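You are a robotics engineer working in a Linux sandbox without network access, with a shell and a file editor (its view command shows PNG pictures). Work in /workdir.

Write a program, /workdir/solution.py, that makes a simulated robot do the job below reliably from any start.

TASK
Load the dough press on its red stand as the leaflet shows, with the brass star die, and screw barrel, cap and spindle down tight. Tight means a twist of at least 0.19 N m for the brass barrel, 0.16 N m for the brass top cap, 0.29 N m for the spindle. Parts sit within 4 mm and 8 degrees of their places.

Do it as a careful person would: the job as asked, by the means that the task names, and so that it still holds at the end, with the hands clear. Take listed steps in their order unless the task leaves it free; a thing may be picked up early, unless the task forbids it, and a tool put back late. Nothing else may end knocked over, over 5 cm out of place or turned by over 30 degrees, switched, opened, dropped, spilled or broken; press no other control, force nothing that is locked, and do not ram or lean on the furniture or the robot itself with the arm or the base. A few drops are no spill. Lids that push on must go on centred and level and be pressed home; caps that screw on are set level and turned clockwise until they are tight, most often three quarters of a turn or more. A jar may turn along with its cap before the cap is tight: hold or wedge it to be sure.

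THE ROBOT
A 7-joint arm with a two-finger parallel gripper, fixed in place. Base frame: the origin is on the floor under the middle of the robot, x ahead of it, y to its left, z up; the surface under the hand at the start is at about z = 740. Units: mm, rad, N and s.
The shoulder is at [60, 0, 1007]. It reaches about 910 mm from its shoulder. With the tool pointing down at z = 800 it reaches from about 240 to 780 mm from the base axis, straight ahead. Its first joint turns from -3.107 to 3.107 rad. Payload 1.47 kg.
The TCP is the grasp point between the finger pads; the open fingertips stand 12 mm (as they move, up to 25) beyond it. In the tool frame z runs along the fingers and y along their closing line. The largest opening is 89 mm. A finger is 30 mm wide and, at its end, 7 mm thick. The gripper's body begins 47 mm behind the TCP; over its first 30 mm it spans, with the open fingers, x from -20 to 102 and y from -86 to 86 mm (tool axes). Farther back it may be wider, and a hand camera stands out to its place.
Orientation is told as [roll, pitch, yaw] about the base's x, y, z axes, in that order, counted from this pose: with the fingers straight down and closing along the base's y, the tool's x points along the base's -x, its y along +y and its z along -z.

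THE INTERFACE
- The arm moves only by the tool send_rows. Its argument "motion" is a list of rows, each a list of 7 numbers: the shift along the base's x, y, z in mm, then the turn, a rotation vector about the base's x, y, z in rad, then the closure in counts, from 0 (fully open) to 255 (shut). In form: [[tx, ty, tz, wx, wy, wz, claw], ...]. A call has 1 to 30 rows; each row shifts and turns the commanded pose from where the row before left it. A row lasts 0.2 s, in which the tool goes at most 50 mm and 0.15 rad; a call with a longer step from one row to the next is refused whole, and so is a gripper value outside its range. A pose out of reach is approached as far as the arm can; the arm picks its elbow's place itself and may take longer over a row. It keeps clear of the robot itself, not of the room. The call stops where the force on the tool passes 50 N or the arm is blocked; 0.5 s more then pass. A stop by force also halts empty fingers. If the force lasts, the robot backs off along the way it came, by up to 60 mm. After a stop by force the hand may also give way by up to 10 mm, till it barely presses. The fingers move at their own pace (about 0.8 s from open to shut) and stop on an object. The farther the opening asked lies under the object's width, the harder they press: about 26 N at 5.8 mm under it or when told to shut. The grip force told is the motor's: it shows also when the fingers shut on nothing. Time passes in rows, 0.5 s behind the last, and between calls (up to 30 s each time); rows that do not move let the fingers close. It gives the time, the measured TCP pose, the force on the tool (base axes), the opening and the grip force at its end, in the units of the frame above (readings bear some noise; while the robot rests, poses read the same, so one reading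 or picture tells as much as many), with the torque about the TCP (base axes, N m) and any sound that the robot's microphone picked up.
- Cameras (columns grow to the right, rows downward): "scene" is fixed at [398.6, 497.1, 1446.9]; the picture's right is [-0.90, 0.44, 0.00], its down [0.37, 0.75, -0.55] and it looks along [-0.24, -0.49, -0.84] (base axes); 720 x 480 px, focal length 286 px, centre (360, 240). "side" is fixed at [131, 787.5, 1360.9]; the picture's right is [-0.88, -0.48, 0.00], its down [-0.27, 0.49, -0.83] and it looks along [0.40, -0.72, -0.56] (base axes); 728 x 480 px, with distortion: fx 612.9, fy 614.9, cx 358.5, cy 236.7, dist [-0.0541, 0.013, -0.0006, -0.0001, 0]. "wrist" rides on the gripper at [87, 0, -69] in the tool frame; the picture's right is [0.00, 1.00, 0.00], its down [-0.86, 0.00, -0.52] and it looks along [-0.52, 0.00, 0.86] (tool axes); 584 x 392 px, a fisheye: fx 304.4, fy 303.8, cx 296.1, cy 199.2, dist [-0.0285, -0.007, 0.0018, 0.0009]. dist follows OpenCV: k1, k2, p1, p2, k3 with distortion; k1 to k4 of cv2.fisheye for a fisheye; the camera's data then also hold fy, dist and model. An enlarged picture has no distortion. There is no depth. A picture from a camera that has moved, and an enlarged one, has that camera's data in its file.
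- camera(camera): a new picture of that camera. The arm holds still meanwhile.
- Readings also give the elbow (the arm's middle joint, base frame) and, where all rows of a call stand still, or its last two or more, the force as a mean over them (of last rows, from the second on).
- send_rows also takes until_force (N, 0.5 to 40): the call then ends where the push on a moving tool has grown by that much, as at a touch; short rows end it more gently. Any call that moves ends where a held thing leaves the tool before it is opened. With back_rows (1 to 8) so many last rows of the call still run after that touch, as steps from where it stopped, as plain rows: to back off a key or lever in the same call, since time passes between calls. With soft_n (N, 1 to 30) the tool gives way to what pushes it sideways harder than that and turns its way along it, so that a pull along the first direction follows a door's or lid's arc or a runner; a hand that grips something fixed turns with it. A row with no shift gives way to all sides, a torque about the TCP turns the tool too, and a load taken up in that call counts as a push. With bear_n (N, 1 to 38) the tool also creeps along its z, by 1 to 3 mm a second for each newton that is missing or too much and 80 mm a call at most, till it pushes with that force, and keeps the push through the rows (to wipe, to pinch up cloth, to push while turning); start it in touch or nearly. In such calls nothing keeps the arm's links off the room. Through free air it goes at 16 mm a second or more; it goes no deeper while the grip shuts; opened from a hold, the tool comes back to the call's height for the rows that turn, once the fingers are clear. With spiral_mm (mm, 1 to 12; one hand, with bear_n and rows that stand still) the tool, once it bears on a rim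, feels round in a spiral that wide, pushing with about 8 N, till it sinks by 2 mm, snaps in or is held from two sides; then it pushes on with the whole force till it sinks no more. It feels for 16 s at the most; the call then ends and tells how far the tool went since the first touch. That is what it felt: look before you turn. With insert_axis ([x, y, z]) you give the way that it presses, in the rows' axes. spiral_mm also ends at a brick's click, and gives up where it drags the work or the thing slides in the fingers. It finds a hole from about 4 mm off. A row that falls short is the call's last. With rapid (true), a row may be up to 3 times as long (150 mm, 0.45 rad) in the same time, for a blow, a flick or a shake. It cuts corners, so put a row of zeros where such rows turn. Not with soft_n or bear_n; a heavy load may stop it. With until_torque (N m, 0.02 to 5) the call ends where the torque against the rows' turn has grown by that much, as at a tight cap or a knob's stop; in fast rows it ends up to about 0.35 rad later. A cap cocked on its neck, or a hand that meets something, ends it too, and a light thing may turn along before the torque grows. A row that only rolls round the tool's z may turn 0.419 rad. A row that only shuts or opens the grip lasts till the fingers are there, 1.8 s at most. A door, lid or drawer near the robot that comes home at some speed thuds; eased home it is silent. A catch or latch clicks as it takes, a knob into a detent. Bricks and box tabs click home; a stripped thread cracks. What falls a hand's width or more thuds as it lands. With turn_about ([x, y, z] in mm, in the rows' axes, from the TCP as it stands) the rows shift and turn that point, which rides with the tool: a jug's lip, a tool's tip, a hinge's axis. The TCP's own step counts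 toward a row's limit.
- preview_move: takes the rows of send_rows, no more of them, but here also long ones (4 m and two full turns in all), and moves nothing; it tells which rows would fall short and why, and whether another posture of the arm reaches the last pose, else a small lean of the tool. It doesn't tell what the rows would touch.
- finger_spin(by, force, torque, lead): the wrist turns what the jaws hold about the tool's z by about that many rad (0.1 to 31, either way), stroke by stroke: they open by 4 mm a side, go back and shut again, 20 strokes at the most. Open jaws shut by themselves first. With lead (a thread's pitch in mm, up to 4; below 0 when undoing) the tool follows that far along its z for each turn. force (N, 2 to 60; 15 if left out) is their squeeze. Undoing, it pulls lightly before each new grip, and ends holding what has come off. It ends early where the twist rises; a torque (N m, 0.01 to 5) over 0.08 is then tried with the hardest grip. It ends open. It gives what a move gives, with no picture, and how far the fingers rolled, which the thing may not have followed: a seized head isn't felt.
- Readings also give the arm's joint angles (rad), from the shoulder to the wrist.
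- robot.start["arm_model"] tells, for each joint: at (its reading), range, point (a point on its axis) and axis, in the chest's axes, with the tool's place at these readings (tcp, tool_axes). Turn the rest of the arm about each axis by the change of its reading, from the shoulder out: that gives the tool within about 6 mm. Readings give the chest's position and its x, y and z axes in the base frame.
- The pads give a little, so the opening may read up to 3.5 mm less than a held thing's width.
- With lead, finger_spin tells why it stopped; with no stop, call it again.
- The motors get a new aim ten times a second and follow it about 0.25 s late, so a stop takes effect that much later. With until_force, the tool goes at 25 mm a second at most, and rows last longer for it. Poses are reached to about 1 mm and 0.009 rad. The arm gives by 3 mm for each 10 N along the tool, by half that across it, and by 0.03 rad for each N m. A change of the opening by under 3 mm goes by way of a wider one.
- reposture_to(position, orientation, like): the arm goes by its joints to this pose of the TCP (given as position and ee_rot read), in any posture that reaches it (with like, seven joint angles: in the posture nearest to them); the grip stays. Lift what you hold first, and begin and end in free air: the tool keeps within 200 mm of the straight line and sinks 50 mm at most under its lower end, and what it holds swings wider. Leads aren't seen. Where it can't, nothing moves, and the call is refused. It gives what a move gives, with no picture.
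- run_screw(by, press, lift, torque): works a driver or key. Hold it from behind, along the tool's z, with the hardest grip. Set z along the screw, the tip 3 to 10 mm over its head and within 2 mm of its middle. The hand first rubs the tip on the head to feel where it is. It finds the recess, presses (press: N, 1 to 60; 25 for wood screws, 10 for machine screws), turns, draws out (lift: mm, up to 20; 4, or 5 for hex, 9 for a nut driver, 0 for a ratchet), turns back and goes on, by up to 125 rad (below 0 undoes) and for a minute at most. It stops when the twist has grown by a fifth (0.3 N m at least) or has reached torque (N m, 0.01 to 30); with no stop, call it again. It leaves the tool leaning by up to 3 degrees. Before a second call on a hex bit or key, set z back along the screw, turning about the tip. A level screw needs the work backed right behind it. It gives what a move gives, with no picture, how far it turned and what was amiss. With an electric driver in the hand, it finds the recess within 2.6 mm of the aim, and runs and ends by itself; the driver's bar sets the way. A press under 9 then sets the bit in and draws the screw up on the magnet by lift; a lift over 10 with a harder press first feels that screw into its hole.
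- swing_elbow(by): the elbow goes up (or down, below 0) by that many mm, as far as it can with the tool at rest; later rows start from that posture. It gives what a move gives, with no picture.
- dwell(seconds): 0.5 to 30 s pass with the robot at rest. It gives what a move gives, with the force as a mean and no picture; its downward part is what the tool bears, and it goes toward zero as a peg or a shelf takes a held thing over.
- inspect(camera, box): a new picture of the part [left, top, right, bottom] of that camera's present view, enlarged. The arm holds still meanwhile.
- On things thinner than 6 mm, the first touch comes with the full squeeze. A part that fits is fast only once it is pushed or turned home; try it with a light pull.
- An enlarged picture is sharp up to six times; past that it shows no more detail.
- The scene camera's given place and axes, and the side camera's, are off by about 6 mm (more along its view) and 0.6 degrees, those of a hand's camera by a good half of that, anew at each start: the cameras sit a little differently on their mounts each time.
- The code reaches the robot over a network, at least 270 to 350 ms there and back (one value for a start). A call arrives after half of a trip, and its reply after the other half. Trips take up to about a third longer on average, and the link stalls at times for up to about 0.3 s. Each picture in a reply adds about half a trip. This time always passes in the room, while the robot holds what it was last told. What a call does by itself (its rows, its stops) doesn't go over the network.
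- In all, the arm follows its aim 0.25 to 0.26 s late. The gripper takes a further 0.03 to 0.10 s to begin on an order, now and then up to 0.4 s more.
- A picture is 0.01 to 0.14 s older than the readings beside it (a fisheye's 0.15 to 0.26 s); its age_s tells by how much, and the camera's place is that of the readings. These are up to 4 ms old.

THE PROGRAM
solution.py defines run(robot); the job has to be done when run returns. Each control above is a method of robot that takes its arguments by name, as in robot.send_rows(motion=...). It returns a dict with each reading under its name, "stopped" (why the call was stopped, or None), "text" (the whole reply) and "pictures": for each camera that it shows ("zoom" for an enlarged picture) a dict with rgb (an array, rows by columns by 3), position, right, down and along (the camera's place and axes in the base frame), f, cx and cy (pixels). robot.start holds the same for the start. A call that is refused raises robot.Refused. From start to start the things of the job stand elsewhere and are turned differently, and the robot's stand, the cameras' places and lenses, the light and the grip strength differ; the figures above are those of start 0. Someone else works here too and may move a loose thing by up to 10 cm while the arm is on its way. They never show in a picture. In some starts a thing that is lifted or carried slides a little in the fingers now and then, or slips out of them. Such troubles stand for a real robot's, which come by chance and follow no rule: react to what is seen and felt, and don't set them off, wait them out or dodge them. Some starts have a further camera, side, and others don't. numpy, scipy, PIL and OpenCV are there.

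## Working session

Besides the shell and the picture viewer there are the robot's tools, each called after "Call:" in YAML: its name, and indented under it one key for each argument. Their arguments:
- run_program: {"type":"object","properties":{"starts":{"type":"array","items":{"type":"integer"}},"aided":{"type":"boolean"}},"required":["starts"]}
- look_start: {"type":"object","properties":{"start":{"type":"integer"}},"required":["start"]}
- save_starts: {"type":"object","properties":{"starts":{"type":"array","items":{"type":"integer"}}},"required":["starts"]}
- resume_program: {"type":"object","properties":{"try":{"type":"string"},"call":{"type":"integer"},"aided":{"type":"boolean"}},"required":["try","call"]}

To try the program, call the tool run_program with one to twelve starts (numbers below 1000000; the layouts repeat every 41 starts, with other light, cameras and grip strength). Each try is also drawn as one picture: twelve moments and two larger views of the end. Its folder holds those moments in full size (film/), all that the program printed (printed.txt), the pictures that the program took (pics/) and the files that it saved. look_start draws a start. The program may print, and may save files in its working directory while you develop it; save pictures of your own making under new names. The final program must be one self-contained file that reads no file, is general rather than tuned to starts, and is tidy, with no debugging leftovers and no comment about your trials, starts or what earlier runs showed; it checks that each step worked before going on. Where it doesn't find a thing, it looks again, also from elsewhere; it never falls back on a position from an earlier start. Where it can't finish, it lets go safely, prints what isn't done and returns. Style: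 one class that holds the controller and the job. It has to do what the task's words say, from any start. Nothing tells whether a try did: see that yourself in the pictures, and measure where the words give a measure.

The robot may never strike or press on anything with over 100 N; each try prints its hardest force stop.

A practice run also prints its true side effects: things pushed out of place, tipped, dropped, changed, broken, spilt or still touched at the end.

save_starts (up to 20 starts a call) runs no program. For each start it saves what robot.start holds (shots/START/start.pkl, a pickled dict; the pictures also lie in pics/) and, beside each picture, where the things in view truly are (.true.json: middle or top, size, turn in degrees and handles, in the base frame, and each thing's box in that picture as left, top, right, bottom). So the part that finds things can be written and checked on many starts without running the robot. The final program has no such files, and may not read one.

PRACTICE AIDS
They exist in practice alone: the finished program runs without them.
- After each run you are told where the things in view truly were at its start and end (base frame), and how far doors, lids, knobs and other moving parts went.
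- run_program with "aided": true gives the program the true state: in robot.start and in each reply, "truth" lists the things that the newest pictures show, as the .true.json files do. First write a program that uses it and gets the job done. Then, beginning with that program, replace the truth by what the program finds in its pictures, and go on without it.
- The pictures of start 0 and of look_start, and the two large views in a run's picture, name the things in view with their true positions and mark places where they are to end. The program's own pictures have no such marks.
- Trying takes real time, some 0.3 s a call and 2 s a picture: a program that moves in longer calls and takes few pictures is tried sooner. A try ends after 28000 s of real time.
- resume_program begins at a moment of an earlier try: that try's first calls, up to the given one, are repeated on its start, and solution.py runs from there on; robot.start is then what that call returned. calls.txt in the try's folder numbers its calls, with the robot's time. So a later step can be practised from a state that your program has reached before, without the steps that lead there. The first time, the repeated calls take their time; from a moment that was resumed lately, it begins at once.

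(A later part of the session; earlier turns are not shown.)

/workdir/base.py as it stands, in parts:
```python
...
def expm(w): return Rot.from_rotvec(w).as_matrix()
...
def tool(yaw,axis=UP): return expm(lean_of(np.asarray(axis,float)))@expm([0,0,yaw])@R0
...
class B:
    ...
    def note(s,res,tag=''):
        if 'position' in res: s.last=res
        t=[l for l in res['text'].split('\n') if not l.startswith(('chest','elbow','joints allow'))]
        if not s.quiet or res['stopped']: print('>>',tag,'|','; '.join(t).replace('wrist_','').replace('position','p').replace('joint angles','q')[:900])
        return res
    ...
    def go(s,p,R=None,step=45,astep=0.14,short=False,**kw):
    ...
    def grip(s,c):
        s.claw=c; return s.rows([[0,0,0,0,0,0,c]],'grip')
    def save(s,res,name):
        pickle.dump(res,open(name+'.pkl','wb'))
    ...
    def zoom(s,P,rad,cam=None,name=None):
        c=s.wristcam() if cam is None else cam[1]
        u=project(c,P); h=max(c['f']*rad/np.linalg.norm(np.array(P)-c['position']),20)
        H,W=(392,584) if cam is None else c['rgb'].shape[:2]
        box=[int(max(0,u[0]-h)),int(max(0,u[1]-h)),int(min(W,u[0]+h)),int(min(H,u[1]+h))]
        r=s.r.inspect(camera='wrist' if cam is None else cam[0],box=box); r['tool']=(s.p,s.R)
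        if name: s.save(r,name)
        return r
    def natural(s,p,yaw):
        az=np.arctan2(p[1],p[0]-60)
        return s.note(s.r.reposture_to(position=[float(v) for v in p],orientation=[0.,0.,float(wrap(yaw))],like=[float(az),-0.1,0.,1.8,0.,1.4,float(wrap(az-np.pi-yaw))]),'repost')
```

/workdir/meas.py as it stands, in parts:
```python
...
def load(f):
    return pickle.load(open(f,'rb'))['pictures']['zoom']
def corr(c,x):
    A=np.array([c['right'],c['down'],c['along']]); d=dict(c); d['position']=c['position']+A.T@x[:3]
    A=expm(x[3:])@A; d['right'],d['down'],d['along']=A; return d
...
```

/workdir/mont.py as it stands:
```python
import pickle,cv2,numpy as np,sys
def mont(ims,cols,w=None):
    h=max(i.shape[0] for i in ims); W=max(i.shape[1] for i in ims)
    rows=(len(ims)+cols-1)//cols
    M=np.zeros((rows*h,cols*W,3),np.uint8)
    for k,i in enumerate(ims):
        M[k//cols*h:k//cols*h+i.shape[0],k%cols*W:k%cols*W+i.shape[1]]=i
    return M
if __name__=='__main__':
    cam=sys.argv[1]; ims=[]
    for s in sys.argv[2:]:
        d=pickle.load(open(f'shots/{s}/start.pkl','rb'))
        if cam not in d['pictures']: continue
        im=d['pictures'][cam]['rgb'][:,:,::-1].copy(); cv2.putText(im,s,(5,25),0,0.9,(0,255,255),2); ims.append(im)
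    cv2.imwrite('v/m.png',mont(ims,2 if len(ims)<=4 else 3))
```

View /workdir/v/m1.png

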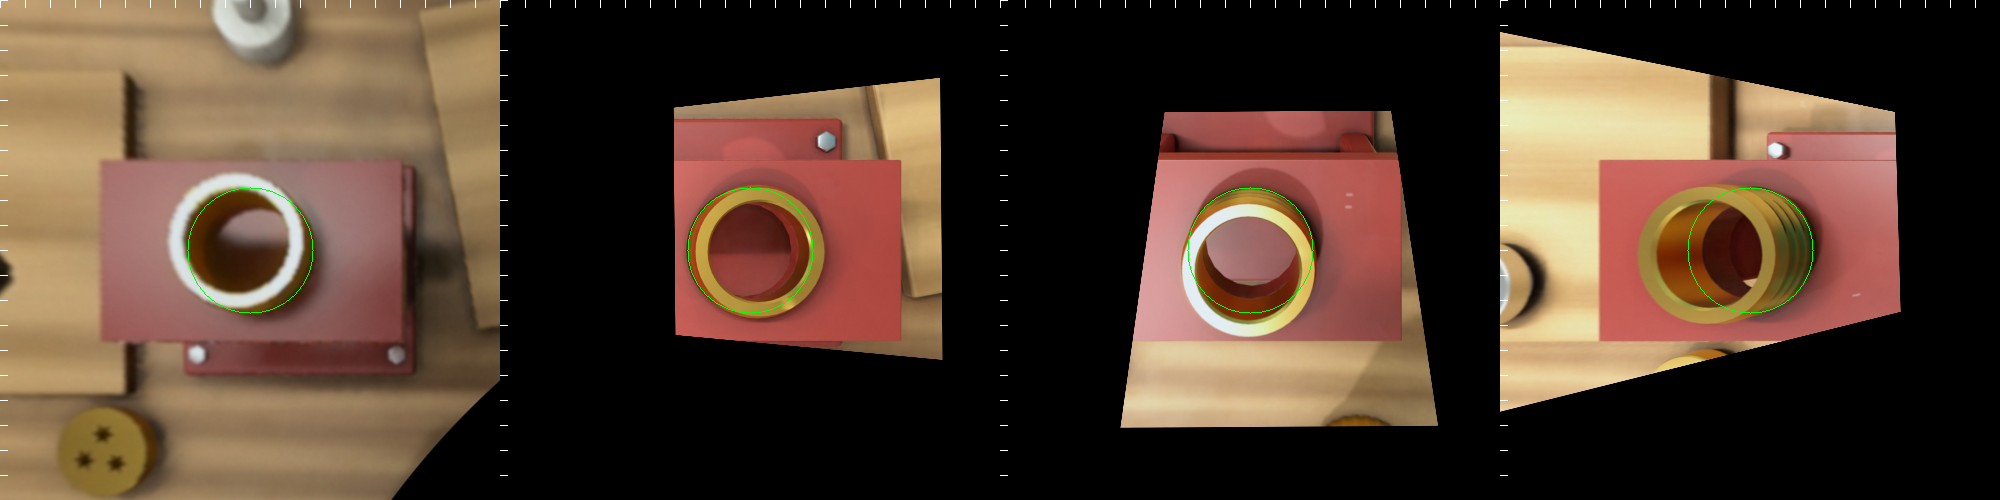

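View /workdir/v/m.png

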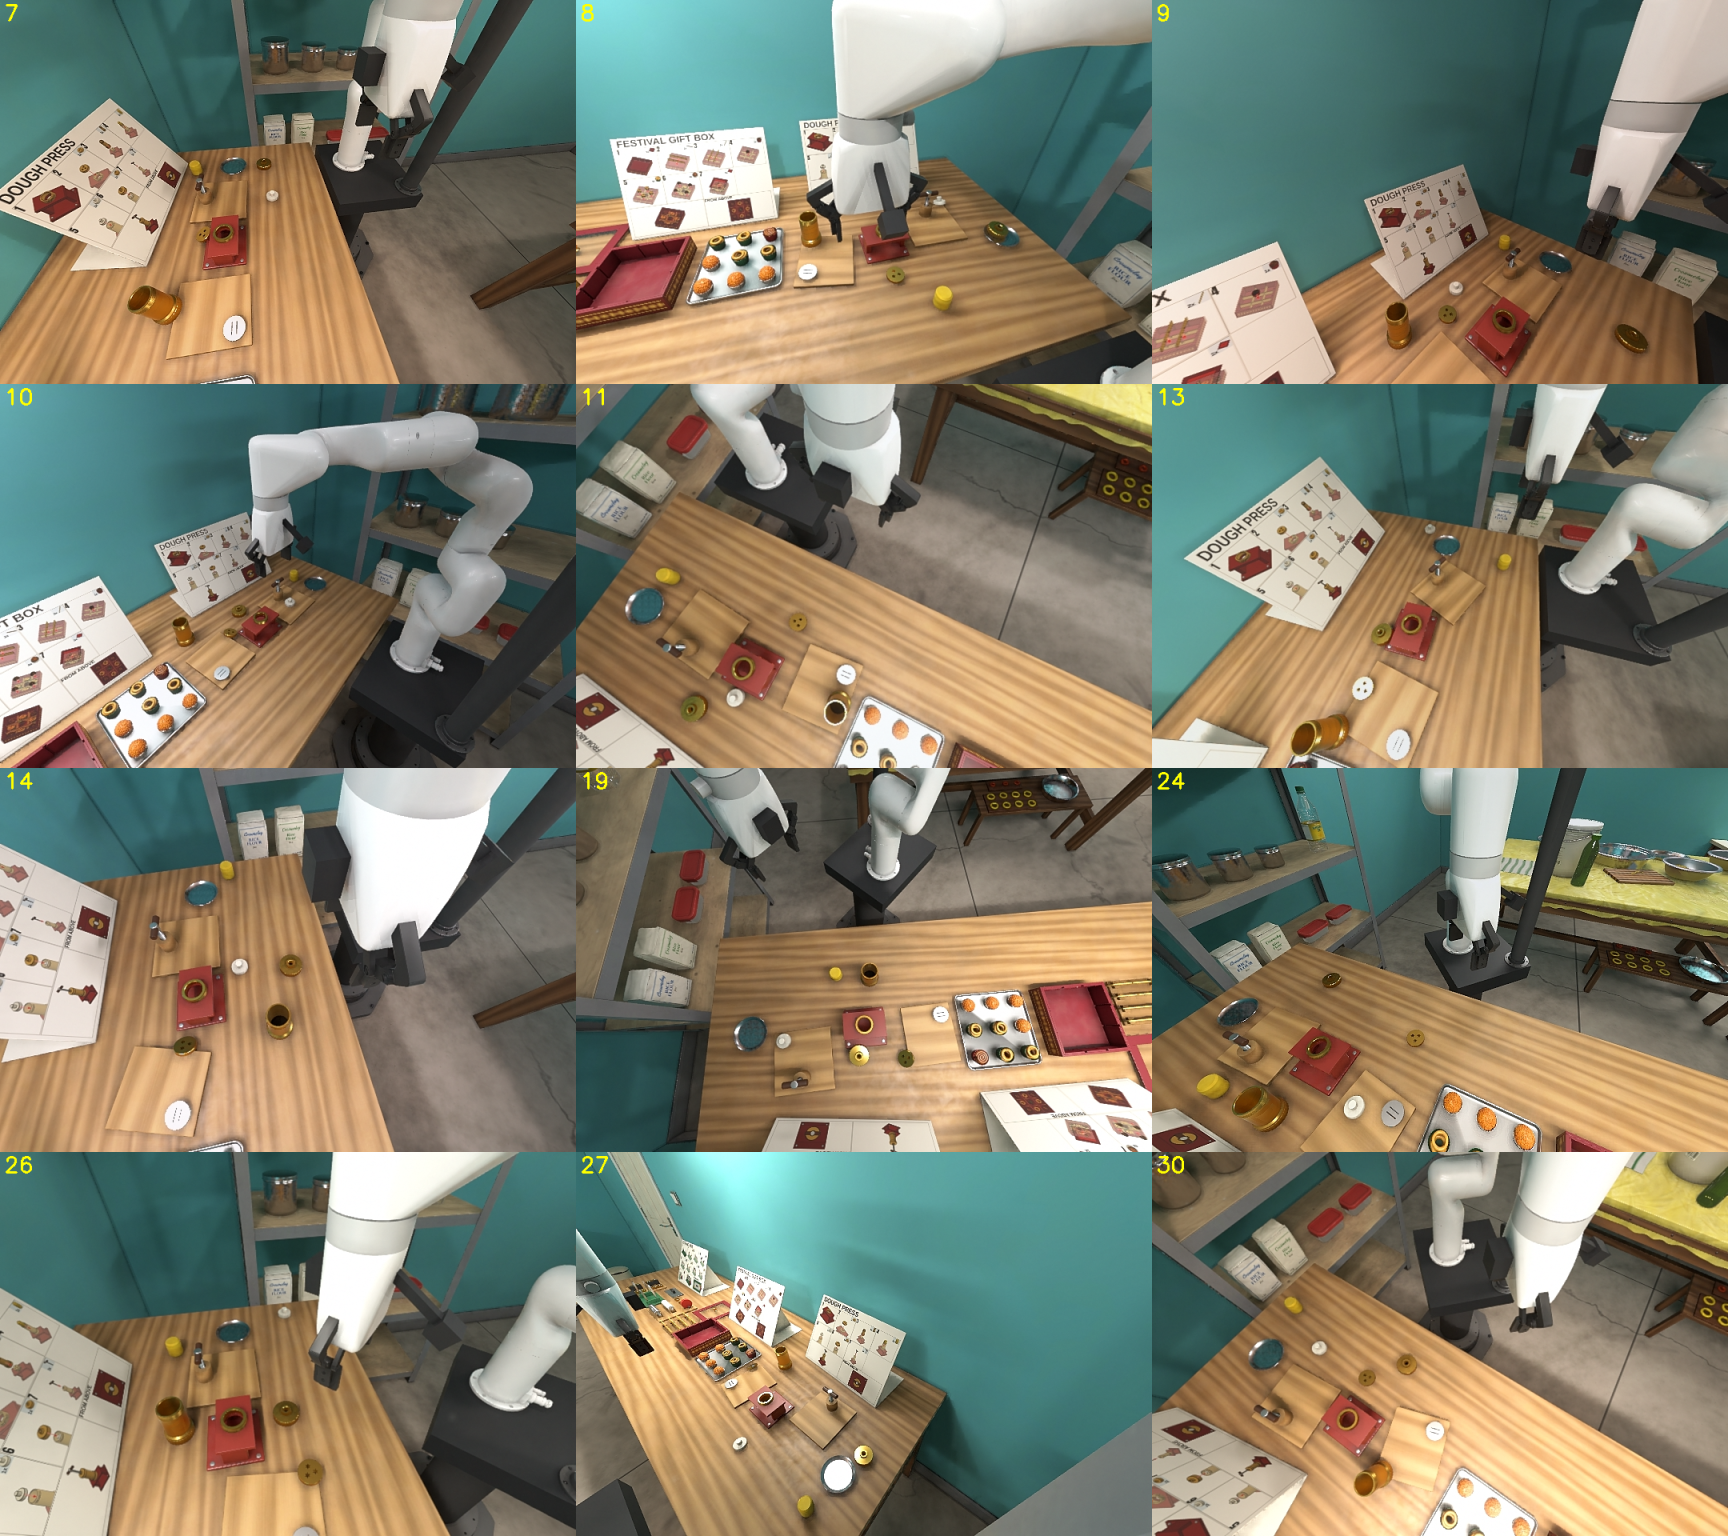

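```bash
cd /workdir; mkdir -p src; cat > src/a_geom.py <<'E'
"""Loads the dough press: die, barrel, dough, piston, cap and spindle, in the leaflet's order.

Parts are found by colour in the hand camera's pictures and then measured by fitting their
outlines to the edges in close views. Units are mm, rad, N and N m, in the base frame.
"""
from dataclasses import dataclass

import cv2
import numpy as np
from scipy import ndimage
from scipy.spatial.transform import Rotation

UP = np.array([0.0, 0.0, 1.0])
TOOL_DOWN = np.diag([-1.0, 1.0, -1.0])
TABLE = 740.0


# ---------------------------------------------------------------- geometry

def norm(v):
    return float(np.linalg.norm(v))


def unit(v):
    v = np.asarray(v, float)
    return v / np.maximum(np.linalg.norm(v, axis=-1, keepdims=True), 1e-9)


def wrap(angle):
    return (angle + np.pi) % (2 * np.pi) - np.pi


def turn(vector):
    return Rotation.from_rotvec(vector).as_matrix()


def turn_vector(matrix):
    return Rotation.from_matrix(matrix).as_rotvec()


def heading(angle):
    return np.array([np.cos(angle), np.sin(angle), 0.0])


def angle_between(a, b):
    return float(np.arctan2(norm(np.cross(a, b)), np.dot(a, b)))


def swing(a, b):
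    """The shortest turn that takes direction a to direction b, as a rotation vector."""
    axis = np.cross(a, b)
    if norm(axis) < 1e-9:
        axis = np.cross(a, [0.6, 0.8, 0.0])
    return unit(axis) * angle_between(a, b)


def tool_axes(yaw, back=UP):
    """The tool's axes at this yaw, with its back leaning towards the given direction."""
    return turn(swing(UP, unit(back))) @ turn(UP * yaw) @ TOOL_DOWN


def yaw_and_lean(axes):
    lean = swing(UP, -axes[:, 2])
    level = turn(-lean) @ axes @ TOOL_DOWN
    return float(np.arctan2(level[1, 0], level[0, 0])), lean


@dataclass
class Pose:
    """A place and a set of axes. A part's place is the middle of its foot, its z its own axis."""
    p: np.ndarray
    R: np.ndarray

    @property
    def axis(self):
        return self.R[:, 2]

    @property
    def tilt(self):
        return angle_between(self.axis, UP)

    def at(self, local):
        return self.p + np.asarray(local, float) @ self.R.T

    def along(self, height):
        return self.p + self.axis * height

    def local(self, points):
        return (np.asarray(points, float) - self.p) @ self.R

    def shifted(self, shift):
        return Pose(self.p + shift, self.R)

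    def inverse(self):
        return Pose(-self.p @ self.R, self.R.T)

    def __matmul__(self, other):
        return Pose(self.at(other.p), self.R @ other.R)


def upright(place):
    return Pose(np.array(place, float), np.eye(3))


E
cat > src/b_shapes.py <<'E'
# ---------------------------------------------------------------- the parts' shapes

class Turned:
    """A body of revolution: its section, the circles that show as edges and its plain walls."""
    CELL = 0.25

    def __init__(self, section, rings, walls, place=None):
        self.rings, self.walls = rings, walls
        self.place = place or upright([0, 0, 0])
        self.section = np.array(section, float)
        self.low = self.section[:, 1].min() - 1
        size = (self.section.max(0) - [0, self.low]) / self.CELL + 8
        solid = np.zeros((int(size[1]), int(size[0])), np.uint8)
        cv2.fillPoly(solid, [np.round((self.section - [0, self.low]) / self.CELL).astype(np.int32)], 1)
        self.solid = cv2.erode(solid, np.ones((5, 5), np.uint8)) > 0

    def holds(self, points):
        q = self.place.local(points)
        row = np.clip((q[..., 2] - self.low) / self.CELL, 0, self.solid.shape[0] - 1).astype(int)
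        col = np.clip(np.hypot(q[..., 0], q[..., 1]) / self.CELL, 0, self.solid.shape[1] - 1).astype(int)
        return self.solid[row, col]

    def edges(self, eye, spacing):
        """Points on the rings and on the walls' outlines as seen from eye, and their tangents."""
        eye = self.place.local(eye)
        points, tangents = [], []
        for radius, height in self.rings:
            a = np.linspace(0, 2 * np.pi, max(int(2 * np.pi * radius / spacing), 8), endpoint=False)
            points.append(np.c_[radius * np.cos(a), radius * np.sin(a), np.full(len(a), height)])
            tangents.append(np.c_[-np.sin(a), np.cos(a), np.zeros(len(a))])
        away = np.hypot(eye[0], eye[1])
        for radius, low, high in self.walls:
            if away > 2 * radius:
                seen = (high - low) * away / norm(eye)
                heights = np.linspace(low, high, int(seen / spacing) + 3)[1:-1]
                for side in (-1, 1):
                    foot = radius * heading(np.arctan2(eye[1], eye[0]) + side * np.arccos(radius / away))
                    points.append(foot + np.outer(heights, UP))
                    tangents.append(np.tile(UP, (len(heights), 1)))
        return self.place.at(np.vstack(points)), np.vstack(tangents) @ self.place.R.T

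    def skin(self, spacing):
        """Points all over the surface."""
        points = []
        for a, b in zip(self.section, np.roll(self.section, -1, 0)):
            for radius, height in np.linspace(a, b, int(norm(b - a) / spacing) + 1, endpoint=False):
                if radius > 0:
                    angles = np.linspace(0, 2 * np.pi, int(2 * np.pi * radius / spacing) + 4, endpoint=False)
                    points += [radius * heading(angle) + UP * height for angle in angles]
        return self.place.at(points)


class Shape:
    """A part, made of one or more bodies of revolution."""
    SIGHT = np.r_[np.arange(1.0, 12.0), np.arange(12.0, 100.0, 2.5)]

    def __init__(self, name, *bodies):
        self.name, self.bodies = name, bodies
        self.skin = np.vstack([body.skin(4.0) for body in bodies])
        self.height = self.skin[:, 2].max()
        self.radius = np.hypot(self.skin[:, 0], self.skin[:, 1]).max()
        self.middle = UP * self.height / 2
        self.reach = np.linalg.norm(self.skin - self.middle, axis=1).max()

    def outline(self, pose, eye, spacing):
        """The edge points that the part itself doesn't hide from eye, in its own frame."""
        eye = pose.local(eye)
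        points, tangents = map(np.vstack, zip(*(body.edges(eye, spacing) for body in self.bodies)))
        sight = points[:, None] + unit(eye - points)[:, None] * self.SIGHT[:, None]
        seen = ~np.any([body.holds(sight).any(1) for body in self.bodies], axis=0)
        return points[seen], tangents[seen]


NECK = Shape("neck", Turned(
    [(19, -8), (25.2, -8), (25.2, 11.3), (24.55, 12), (19.9, 12), (19, 11.1)],
    rings=[(24.55, 12), (19.9, 12)], walls=[]))
DIE = Shape("brass star die", Turned(
    [(0, 0), (18, 0), (18, 4), (23.5, 4), (23.5, 11.4), (22.9, 12), (0, 12)],
    rings=[(23.1, 12), (23.5, 4.4)], walls=[(23.5, 4, 12)]))
BARREL = Shape("brass barrel", Turned(
    [(25.7, 0), (29.3, 0), (29.3, 18), (25, 24), (25, 94), (22, 94), (22, 18), (25.7, 18)],
    rings=[(24.6, 94), (22.4, 94), (29.2, 0.5)], walls=[(25, 25, 92), (29.3, 0, 17)]))
DOUGH = Shape("dough roll", Turned(
    [(0, 0), (15.5, 0), (19, 4), (19, 44), (15.5, 48), (0, 48)],
    rings=[(15.5, 48), (19, 44), (19, 4)], walls=[(19, 4, 44)]))
PISTON = Shape("white piston", Turned(
    [(0, 0), (20.5, 0), (20.5, 12), (8, 12), (8, 26), (0, 26)],
    rings=[(20.2, 12), (20.2, 0.5), (7.7, 25.7)], walls=[(20.5, 0, 12), (8, 12, 26)]))
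CAP = Shape("brass top cap", Turned(
    [(25.6, 0), (28.8, 0), (28.8, 17), (11, 17), (11, 25), (6.3, 25), (6.3, 12), (25.6, 12)],
    rings=[(28.2, 17), (28.6, 0.5), (10.7, 25), (7, 25), (11, 17)], walls=[(28.8, 0, 17)]))
SPINDLE = Shape("spindle", Turned(
    [(0, 0), (6, 0), (6, 74), (9, 74), (9, 92), (0, 92)],
    rings=[(8.6, 91.7)], walls=[(6, 42, 73)]), Turned(
    [(0, -32), (7, -32), (8, -31), (8, 31), (7, 32), (0, 32)],
    rings=[(7.5, -31.5), (7.5, 31.5)], walls=[(8, -31, -9), (8, 9, 31)],
    place=Pose(UP * 83, turn([0, np.pi / 2, 0]))))


E
cat > src/c_view.py <<'E'
# ---------------------------------------------------------------- pictures

class Lens:
    """A camera's place and optics. mount is the hand camera's measured offset, kept up to date."""

    def __init__(self, picture, mount=None):
        self.given = Pose(np.array(picture["position"], float),
                          np.array([picture[key] for key in ("right", "down", "along")], float).T)
        self.mount = np.zeros(6) if mount is None else mount
        self.focal = np.array([picture["f"], picture.get("fy", picture["f"])], float)
        self.centre = np.array([picture["cx"], picture["cy"]], float)
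        self.model, self.dist = picture.get("model"), picture.get("dist")
        self.size = np.array(picture["rgb"].shape[1::-1])

    @property
    def pose(self):
        return self.given @ Pose(self.mount[:3], turn(self.mount[3:]))

    def pixel(self, local):
        x, y, z = np.moveaxis(local, -1, 0)
        k = self.dist
        if self.model == "fisheye":
            off = np.hypot(x, y) + 1e-9
            t = np.arctan2(off, z)
            scale = t * (1 + k[0] * t ** 2 + k[1] * t ** 4 + k[2] * t ** 6 + k[3] * t ** 8) / off
            scale = np.where(t < 1.3, scale, 1e3 / off)
        else:
            scale = 1 / np.maximum(z, 1e-3)
            if self.model:
                r2 = np.minimum((x * x + y * y) * scale ** 2, 2.0)
                scale = scale * (1 + k[0] * r2 + k[1] * r2 ** 2)
        return self.centre + self.focal * np.stack([x * scale, y * scale], -1)

    def project(self, points):
        return self.pixel(self.pose.local(points))

    def shows(self, pixels, margin=2):
        return np.all((pixels >= margin) & (pixels <= self.size - 1 - margin), axis=-1)

    def scale(self, point):
        """Pixels to the mm at this point."""
        probe = point + unit(np.cross(point - self.given.p, self.given.R[:, 1]))
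        return norm(self.project(probe) - self.project(point))


def sample(image, pixels):
    """The image at these pixels, which come as rows by columns by 2."""
    pixels = np.clip(pixels, -9, 9999).astype(np.float32)
    return cv2.remap(image, pixels[..., 0], pixels[..., 1], cv2.INTER_LINEAR, borderMode=cv2.BORDER_REPLICATE)


class View(Lens):
    """A picture, with its edges worked out so that a change of colour counts more than a shadow."""
    BINS = 8

    def __init__(self, picture, mount=None, blur=1.2):
        super().__init__(picture, mount)
        self.rgb = cv2.GaussianBlur(picture["rgb"].astype(np.float32), (0, 0), blur)
        red, green, blue = np.moveaxis(np.log(self.rgb + 20), -1, 0)
        self.tone = np.dstack([(red + green + blue) / 3, (red + green) / 2 - blue, 1.5 * (red - green)])
        self.blur = blur
        self.maps = {}

    def edge_maps(self, step, slack):
        """For each direction, how surely an edge runs that way within slack pixels."""
        if (step, slack) not in self.maps:
            tone = self.tone if step == 1 else cv2.GaussianBlur(self.tone, (0, 0), 0.4 * step)[::step, ::step]
            gx, gy = (cv2.Sobel(tone, cv2.CV_32F, *order) / 8 for order in ((1, 0), (0, 1)))
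            xx, xy, yy = (gx * gx).sum(2), (gx * gy).sum(2), (gy * gy).sum(2)
            strength = np.sqrt(np.hypot(xx - yy, 2 * xy))
            direction = np.arctan2(2 * xy, xx - yy) / 2
            rows, cols = np.indices(strength.shape)
            here, across = np.dstack([cols, rows]), np.dstack([np.cos(direction), np.sin(direction)])
            crest = (strength >= sample(strength, here + across)) & (strength >= sample(strength, here - across))
            sure = np.clip((strength - 0.01) / 0.04, 0, 1) * crest
            size = int(np.ceil(slack))
            maps = []
            for k in range(self.BINS):
                own = (sure * np.clip(1.6 - np.abs(wrap(2 * direction - 2 * np.pi * k / self.BINS)) / 0.7, 0, 1))
                own = own.astype(np.float32)
                spread = own.copy()
                for grown in range(1, size + 1):
                    kernel = cv2.getStructuringElement(cv2.MORPH_ELLIPSE, (2 * grown + 1,) * 2)
                    spread = np.maximum(spread, cv2.dilate(own, kernel) * (1 - 0.5 * (grown / (size + 0.5)) ** 2))
                maps.append(spread)
            self.maps[step, slack] = np.array(maps)
        return self.maps[step, slack]

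    def outline(self, shape, pose, spacing, hidden=None):
        """The shape's edge points in this view: in its own frame, in pixels, and their normals."""
        points, tangents = shape.outline(pose, self.pose.p, spacing)
        if hidden:
            keep = ~hidden(pose.at(points), self.pose.p)
            points, tangents = points[keep], tangents[keep]
        pixels = self.project(pose.at(points))
        run = unit(self.project(pose.at(points + 0.2 * tangents)) - pixels)
        return points, pixels, np.c_[run[:, 1], -run[:, 0]]

    def nearest_edges(self, pixels, normals, reach):
        """How far along each normal the likeliest edge lies, and how sure that edge is."""
        steps = np.arange(-np.ceil(reach) - 1, np.ceil(reach) + 1.1, 0.5)
        line = pixels[:, None] + normals[:, None] * steps[:, None]
        beside = 1.5 * normals[:, None, ::-1] * [1, -1]
        before, on, after = (sample(self.tone, line + side * beside) for side in (-1, 0, 1))
        slope = np.linalg.norm(np.gradient(before + on + after, axis=1), axis=2) * 2 / 3
        drift = np.linalg.norm(after - before, axis=2) / 3
        inner = slope[:, 1:-1]
        crest = (inner >= slope[:, :-2]) & (inner > slope[:, 2:]) & (inner > 1.8 * drift[:, 1:-1])
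        merit = crest * inner / (inner + 0.04) * np.exp(-(steps[1:-1] / reach) ** 2)
        rows, best = np.arange(len(pixels)), merit.argmax(1) + 1
        left, top, right = (slope[rows, best + k] for k in (-1, 0, 1))
        offset = steps[best] + 0.25 * np.clip((right - left) / np.maximum(2 * top - left - right, 1e-9), -1, 1)
        sure = np.clip((top - 0.006) / 0.014, 0, 1) * crest[rows, best - 1] * self.shows(pixels)
        return offset, sure


@dataclass
class Fit:
    """A measured pose, with the share of the outline that the pictures bear out."""
    pose: Pose
    support: float


def fit_outline(shape, pose, views, reaches=(3, 2, 1.2, 0.8, 0.5), level=False, hidden=None, mount=None):
    """Moves the pose till the shape's outline lies on the edges in all views.

    With level, the shape's axis stays as it is. With mount, the hand camera's offset is fitted too.
    """
    spread = np.r_[[30.0] * 3, [1e-5 if level else 0.5] * 2, 0.5, [4.0] * 3, [0.007] * 3]
    count = 6 if mount is None else 12
    support = 0.0
    for reach in reaches:
        rows, misses, weights, agreed, limits = [], [], [], [], []
        centre = pose.at(shape.middle)
        for view in views:
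            scale = view.scale(centre)
            points, pixels, normals = view.outline(shape, pose, max(1.5, 2.5 / scale), hidden)
            if len(points) < 8:
                return Fit(pose, 0.0)
            offset, sure = view.nearest_edges(pixels, normals, max(reach * scale, 1.5))
            camera, world = view.pose, pose.at(points)
            local = camera.local(world)
            pull = np.stack([((view.pixel(local + d) - pixels) * normals).sum(1) for d in np.eye(3) * 0.05], 1) * 20
            push = pull @ camera.R.T
            rows.append(np.c_[push, np.cross(world - centre, push), -pull, -np.cross(local, pull)][:, :count])
            misses.append(offset)
            weights.append(sure)
            limits.append(np.full(len(offset), max(0.4 * reach * scale, 0.7)))
            agreed.append(np.mean(sure * (np.abs(offset) < max(0.45 * scale, 0.8))))
        jacobian, miss, weight, limit = np.vstack(rows), *map(np.concatenate, (misses, weights, limits))
        prior = np.zeros(count) if mount is None else np.r_[np.zeros(6), -mount]
        stiffness = np.diag(25 / spread[:count] ** 2)
        change = np.zeros(count)
        for _ in range(4):
            trust = weight / (1 + ((miss - jacobian @ change) / limit) ** 2)
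            weighted = jacobian.T * trust
            change = np.linalg.solve(weighted @ jacobian + stiffness, weighted @ miss + stiffness @ prior)
        rotation = turn(change[3:6])
        pose = Pose(centre + change[:3] + rotation @ (pose.p - centre), rotation @ pose.R)
        if mount is not None:
            mount += change[6:]
        support = float(np.mean(agreed))
    return Fit(pose, support)


def search_outline(shape, guesses, view, span, keep=6, hidden=None):
    """Slides each guessed pose over the picture by up to span mm; gives the best (score, pose)."""
    camera = view.pose
    scale = view.scale(guesses[0].at(shape.middle))
    step = max(1, int(round(0.8 * scale)))
    maps = view.edge_maps(step, 2 if scale > 1 else 1)
    half = int(span * scale / step) + 1
    maps = np.pad(maps, ((0, 0), (2 * half,) * 2, (2 * half,) * 2))
    found = []
    for guess in guesses:
        _, pixels, normals = view.outline(shape, guess, max(3.5, 3 / scale), hidden)
        bins = np.round(np.arctan2(normals[:, 1], normals[:, 0]) * view.BINS / np.pi).astype(int) % view.BINS
        corners = np.round(np.clip(pixels, -1e4, 1e4) / step).astype(int) + half
        score = np.zeros((2 * half + 1,) * 2, np.float32)
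        for (col, row), k in zip(corners, bins):
            patch = maps[k, max(row, 0):row + 2 * half + 1, max(col, 0):col + 2 * half + 1]
            if patch.shape == score.shape:
                score += patch
        row, col = np.unravel_index(score.argmax(), score.shape)
        found.append((float(score[row, col]) / max(len(bins), 1), guess, (np.array([col, row]) - half) * step))
    best = []
    for score, guess, shift in sorted(found, key=lambda entry: -entry[0])[:keep]:
        centre = guess.at(shape.middle)
        goal, slide = view.project(centre) + shift, np.zeros(3)
        free = np.eye(3)[:2] if abs(unit(centre - camera.p)[2]) > 0.3 else camera.R.T[:2]
        for _ in range(3):
            now = view.project(centre + slide)
            slide += np.linalg.solve((view.project(centre + slide + free) - now).T, goal - now) @ free
        best.append((score, guess.shifted(slide)))
    return best


E
cat > dev.py <<'E'
import glob,pickle,json,time,sys,os
for f in sorted(glob.glob('/workdir/src/[a-e]_*.py')): exec(compile(open(f).read(),f,'exec'))
from mont import mont
np.set_printoptions(suppress=True,precision=3,linewidth=170)
def lz(f): return list(pickle.load(open(f,'rb'))['pictures'].values())[0]
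def draw(view,shape,pose,im=None,z=1,col=(255,0,255),hidden=None):
    if im is None: im=cv2.resize(np.clip(view.rgb,0,255).astype(np.uint8)[:,:,::-1],None,fx=z,fy=z,interpolation=cv2.INTER_CUBIC).copy()
    for u in view.outline(shape,pose,2.5,hidden)[1]:
        if np.all(np.abs(u)<5000): cv2.circle(im,tuple(np.round(((u+.5)*z-.5)*16).astype(int)),14,col,-1,cv2.LINE_AA,4)
    return im
def loadpic(path):
    d=json.load(open(path[:-4]+'.json')); d['rgb']=cv2.imread(path)[:,:,::-1].copy(); return d
def tilts(shape,xy,angles=(0,.2,.4),z=741):
    out=[]
    for t in angles:
        for a in np.arange(1 if t==0 else 8 if t<.3 else 12)*2*np.pi/(8 if t<.3 else 12):
            R=turn(heading(a)*t); c=R@shape.middle
            out.append(Pose(np.array([xy[0]-c[0],xy[1]-c[1],z-(shape.skin@R.T)[:,2].min()]),R))
    return out
E
cat > t.py <<'E'
from dev import *
mount=np.zeros(6)
V=[View(lz(f'runs/005_start1/neck{k}.pkl'),mount) for k in (0,1,3,4,5,7,8,9)]
t=time.time()
f=fit_outline(NECK,upright([520,20.5,802]),V,reaches=(4,4,3,2,1,.6,.5,.5),level=True,mount=mount); print(f,mount,time.time()-t); np.save('m1.npy',mount)
ims=[]
for n,sh,xy in (('die',DIE,(430,121)),('piston',PISTON,(660,43)),('barrel',BARREL,(364,-34)),('dough',DOUGH,(416,-276)),('cap',CAP,(549,-380)),('spindle',SPINDLE,(638,-134))):
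    V=[View(lz(f'runs/004_start1/{n}{k}.pkl'),mount) for k in (0,1)]
    t=time.time()
    G=tilts(sh,xy) if sh is not SPINDLE else [Pose(np.array([*xy,750.]),turn(UP*a)) for a in np.arange(12)*np.pi/12]
    c=search_outline(sh,G,V[1],15); t1=time.time()-t
    F=[fit_outline(sh,p,V) for s,p in c]; b=max(F,key=lambda f:f.support)
    b=fit_outline(sh,b.pose,V)
    print(n,[round(s,2) for s,p in c],[round(f.support,2) for f in F],b.pose.at(sh.middle),np.degrees(b.pose.tilt),t1,time.time()-t)
    ims+=[draw(v,sh,b.pose) for v in V]
    pickle.dump((b.pose.p,b.pose.R),open(f'v/{n}.pkl','wb'))
cv2.imwrite('v/m1.png',mont(ims,4))
E
python3 t.py
```

```text
Fit(pose=Pose(p=array([519.909,  20.58 , 802.278]), R=array([[ 1.   ,  0.024, -0.   ],
       [-0.024,  1.   , -0.   ],
       [ 0.   ,  0.   ,  1.   ]])), support=0.9908708333969116) [-1.009  0.433 -2.737 -0.011  0.002  0.001] 0.5224266052246094
die [0.97, 0.73, 0.71, 0.68, 0.68, 0.67] [0.88, 0.34, 0.89, 0.26, 0.88, 0.53] [430.208 121.088 745.908] 1.3804737695173512 0.1005861759185791 0.6426515579223633
piston [0.9, 0.74, 0.72, 0.72, 0.69, 0.66] [0.89, 0.86, 0.89, 0.56, 0.65, 0.71] [660.377  43.426 753.172] 1.4148433342879325 0.0994272232055664 0.6938984394073486
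barrel [0.9, 0.68, 0.59, 0.51, 0.51, 0.5] [0.64, 0.38, 0.33, 0.32, 0.34, 0.3] [364.188 -33.384 786.961] 0.3210721648040979 0.13577508926391602 0.806626558303833
dough [0.91, 0.82, 0.74, 0.73, 0.73, 0.73] [0.79, 0.75, 0.75, 0.81, 0.7, 0.79] [ 416.59  -275.057  759.864] 0.6757017830569477 0.09360647201538086 0.676013708114624
cap [0.85, 0.81, 0.74, 0.7, 0.68, 0.67] [0.8, 0.79, 0.8, 0.79, 0.58, 0.69] [ 549.306 -380.215  759.657] 15.363511813686541 0.11379790306091309 0.8846378326416016
spindle [0.8, 0.72, 0.6, 0.58, 0.53, 0.52] [0.7, 0.49, 0.27, 0.41, 0.35, 0.33] [ 640.246 -133.541  796.599] 2.5801436430031544 0.08028388023376465 0.6156971454620361
```

View /workdir/v/m1.png

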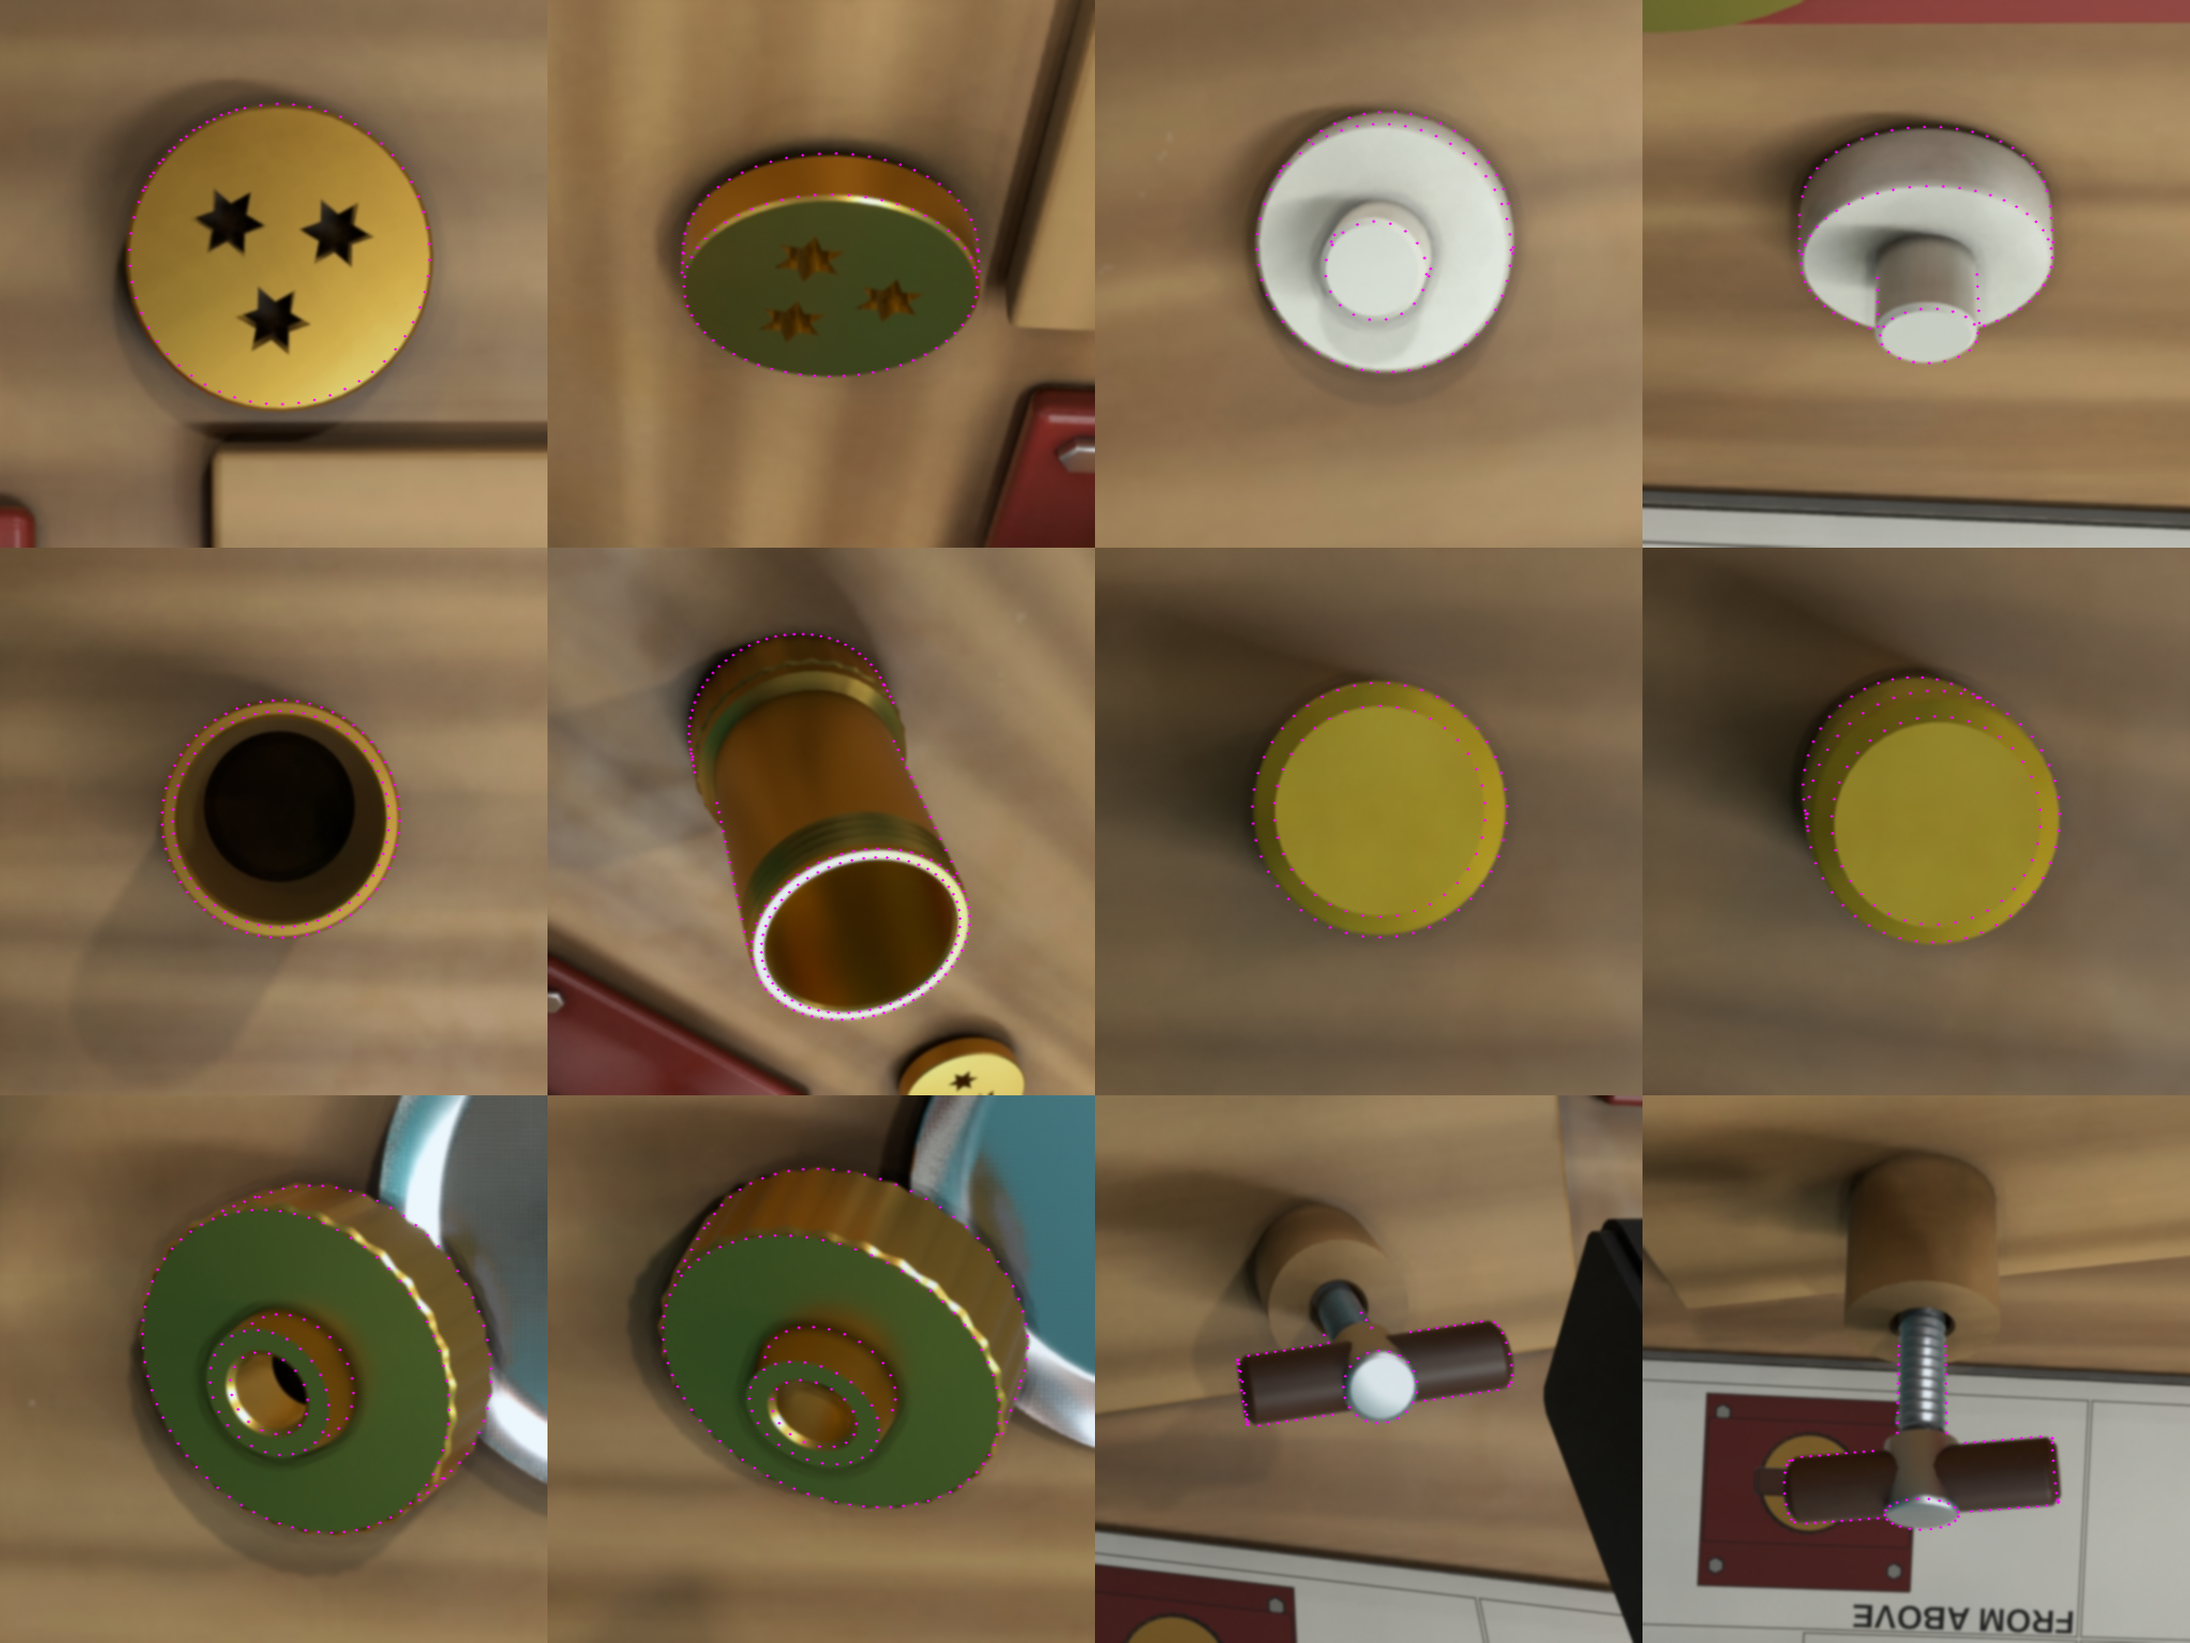

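```bash
cd /workdir; cat base.py > solution.py; cat >> solution.py <<'E'
def run(robot):
    b=B(robot)
    b.natural([420,-120,1020],-1.5)
    side=robot.start['pictures']['side']; P=np.array([430,-100,960.]); d=P-side['position']; d/=np.linalg.norm(d)
    back=UP-d*d[2]; back/=np.linalg.norm(back)
    for k,(rot,c) in enumerate(((0,0),(np.pi/2,0),(np.pi/2,128),(np.pi,128))):
        z=-back; x=expm(back*rot)@d; R=np.c_[x,np.cross(z,x),z]
        b.go(P,R); b.grip(c); b.grip(c)
        b.zoom(P+back*80,150,cam=('side',side),name=f'g{k}')
        b.save(robot.camera(camera='wrist'),f'w{k}')
    b.go([400,-150,900],tool(-1.57))
    for c in (0,40,80,120,160,200,240,255):
        b.grip(c); b.go([400,-150,772],tool(-1.57))
        b.rows([[0,0,-1.5,0,0,0,c]]*20,until_force=4)
        b.note(robot.dwell(seconds=0.5),'dwell')
        b.go([400,-150,780],tool(-1.57))
E
```

```text
(no output)
```

Call:
run_program:
  starts: [1]

```text
start 1: the program ran to its end; ended at 92 s after 62 calls; force stops 0; side effects: none; picture: runs/006_start1/film.png
truly, at the start (base frame, mm): brass star die middle [430.0, 121.0, 746.0], turned -96.0 degrees; dough roll middle [416.0, -276.0, 764.0], turned 174.0 degrees; white piston middle [660.0, 43.0, 753.0], turned 157.0 degrees; brass barrel middle [364.0, -34.0, 787.0], turned 75.0 degrees; brass top cap middle [549.0, -380.0, 760.0], turned 103.0 degrees; spindle middle [638.0, -134.0, 796.0], turned -79.0 degrees; die board middle [545.0, 185.0, 745.0], turned -90.0 degrees; spindle board middle [594.0, -142.0, 765.0], turned -79.0 degrees; steel ribbon die middle [495.0, 227.0, 755.0], turned -90.0 degrees; orange laddu middle [490.0, 340.0, 763.0], turned -176.0 degrees; press leaflet middle [842.0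, -80.0, 873.0], turned -95.0 degrees; cup of fried rings middle [563.0, 340.0, 760.0], turned -35.0 degrees; steel saucer middle [529.0, -318.0, 746.0], turned 91.0 degrees; cup of fried coils middle [636.0, 340.0, 760.0], turned 106.0 degrees
truly, at the end (base frame, mm): brass star die middle [430.0, 121.0, 746.0], turned -96.0 degrees; dough roll middle [416.0, -276.0, 764.0], turned 174.0 degrees; white piston middle [660.0, 43.0, 753.0], turned 157.0 degrees; brass barrel middle [364.0, -34.0, 787.0], turned 75.0 degrees; brass top cap middle [549.0, -380.0, 760.0], turned 103.0 degrees; spindle middle [638.0, -134.0, 796.0], turned -79.0 degrees; spindle board middle [594.0, -142.0, 765.0], turned -79.0 degrees; steel saucer middle [529.0, -318.0, 746.0], turned 91.0 degrees; die board middle [545.0, 185.0, 745.0], turned -90.0 degrees; steel ribbon die middle [495.0, 227.0, 755.0], turned -90.0 degrees; press leaflet middle [842.0, -80.0, 873.0], turned -95.0 degrees
orce: [0.6, 0.1, 0.3]; mean force: [-0.05, 0.13, -0.38]; torque: [-0.01, -0.02, 0.0]; opening: 5.5; grip_force: 0.2; q: [-0.286, 0.065, -0.127, 2.606, 0.017, 0.471, -1.995]
>> go | t: 80.0; p: [399.1, -149.6, 772.7]; ee_rot: [0.0, 0.0, -1.567]; force: [0.4, 0.3, 0.4]; torque: [0.01, -0.02, 0.0]; opening: 5.5; grip_force: 0.0; q: [-0.288, 0.084, -0.124, 2.611, 0.023, 0.449, -2.007]
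>> rows | t: 82.4; p: [400.3, -149.7, 764.7]; ee_rot: [0.0, 0.0, -1.567]; force: [0.7, -0.4, 0.7]; torque: [-0.02, 0.03, 0.01]; opening: 5.5; grip_force: 0.0; q: [-0.288, 0.112, -0.122, 2.608, 0.033, 0.422, -2.012]; stopped in row 7: the force on the tool changed by as much as was asked; the commanded pose now lies on the row's line, as far along as the tool got
>> dwell | t: 83.8; p: [400.3, -149.7, 764.7]; ee_rot: [0.0, 0.0, -1.567]; force: [-0.4, 0.1, 0.1]; mean force: [0.14, -0.08, -0.03]; torque: [0.0, -0.02, 0.0]; opening: 5.5; grip_force: 0.0; q: [-0.288, 0.112, -0.122, 2.609, 0.031, 0.422, -2.012]
>> go | t: 84.8; p: [398.7, -148.8, 779.9]; ee_rot: [0.0, 0.0, -1.567]; force: [0.6, 0.2, 0.4]; torque: [0.0, 0.02, -0.01]; opening: 5.5; grip_force: 0.0; q: [-0.286, 0.058, -0.126, 2.613, 0.016, 0.471, -2.0]
>> grip | t: 86.0; p: [398.9, -149.0, 780.0]; ee_rot: [0.0, 0.0, -1.567]; force: [-0.2, 0.0, -0.1]; mean force: [-0.19, 0.02, -0.24]; torque: [0.01, -0.01, -0.01]; opening: 0.0; grip_force: 22.9; q: [-0.286, 0.059, -0.126, 2.611, 0.016, 0.471, -2.0]
>> go | t: 87.1; p: [399.9, -151.0, 771.9]; ee_rot: [0.0, 0.0, -1.567]; force: [0.0, -0.1, -1.1]; torque: [-0.03, 0.0, -0.01]; opening: 0.0; grip_force: 22.7; q: [-0.29, 0.089, -0.126, 2.606, 0.024, 0.447, -2.011]
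>> rows | t: 89.3; p: [400.9, -150.0, 764.5]; ee_rot: [0.0, 0.0, -1.567]; force: [0.3, 0.6, 0.2]; torque: [0.01, -0.05, 0.01]; opening: 0.0; grip_force: 22.2; q: [-0.288, 0.115, -0.12, 2.606, 0.033, 0.421, -2.014]; stopped in row 7: the force on the tool changed by as much as was asked; the commanded pose now lies on the row's line, as far along as the tool got
>> dwell | t: 90.7; p: [400.8, -150.0, 764.5]; ee_rot: [0.0, 0.0, -1.567]; force: [-0.1, -0.1, -0.1]; mean force: [0.02, -0.07, 0.1]; torque: [-0.05, 0.01, -0.03]; opening: 0.0; grip_force: 23.0; q: [-0.288, 0.115, -0.12, 2.606, 0.033, 0.421, -2.014]
>> go | t: 91.7; p: [398.9, -150.2, 778.6]; ee_rot: [0.002, 0.0, -1.576]; force: [0.1, 0.0, 0.1]; torque: [-0.01, 0.01, 0.02]; opening: 0.0; grip_force: 22.3; q: [-0.288, 0.063, -0.127, 2.611, 0.017, 0.468, -1.995]
```

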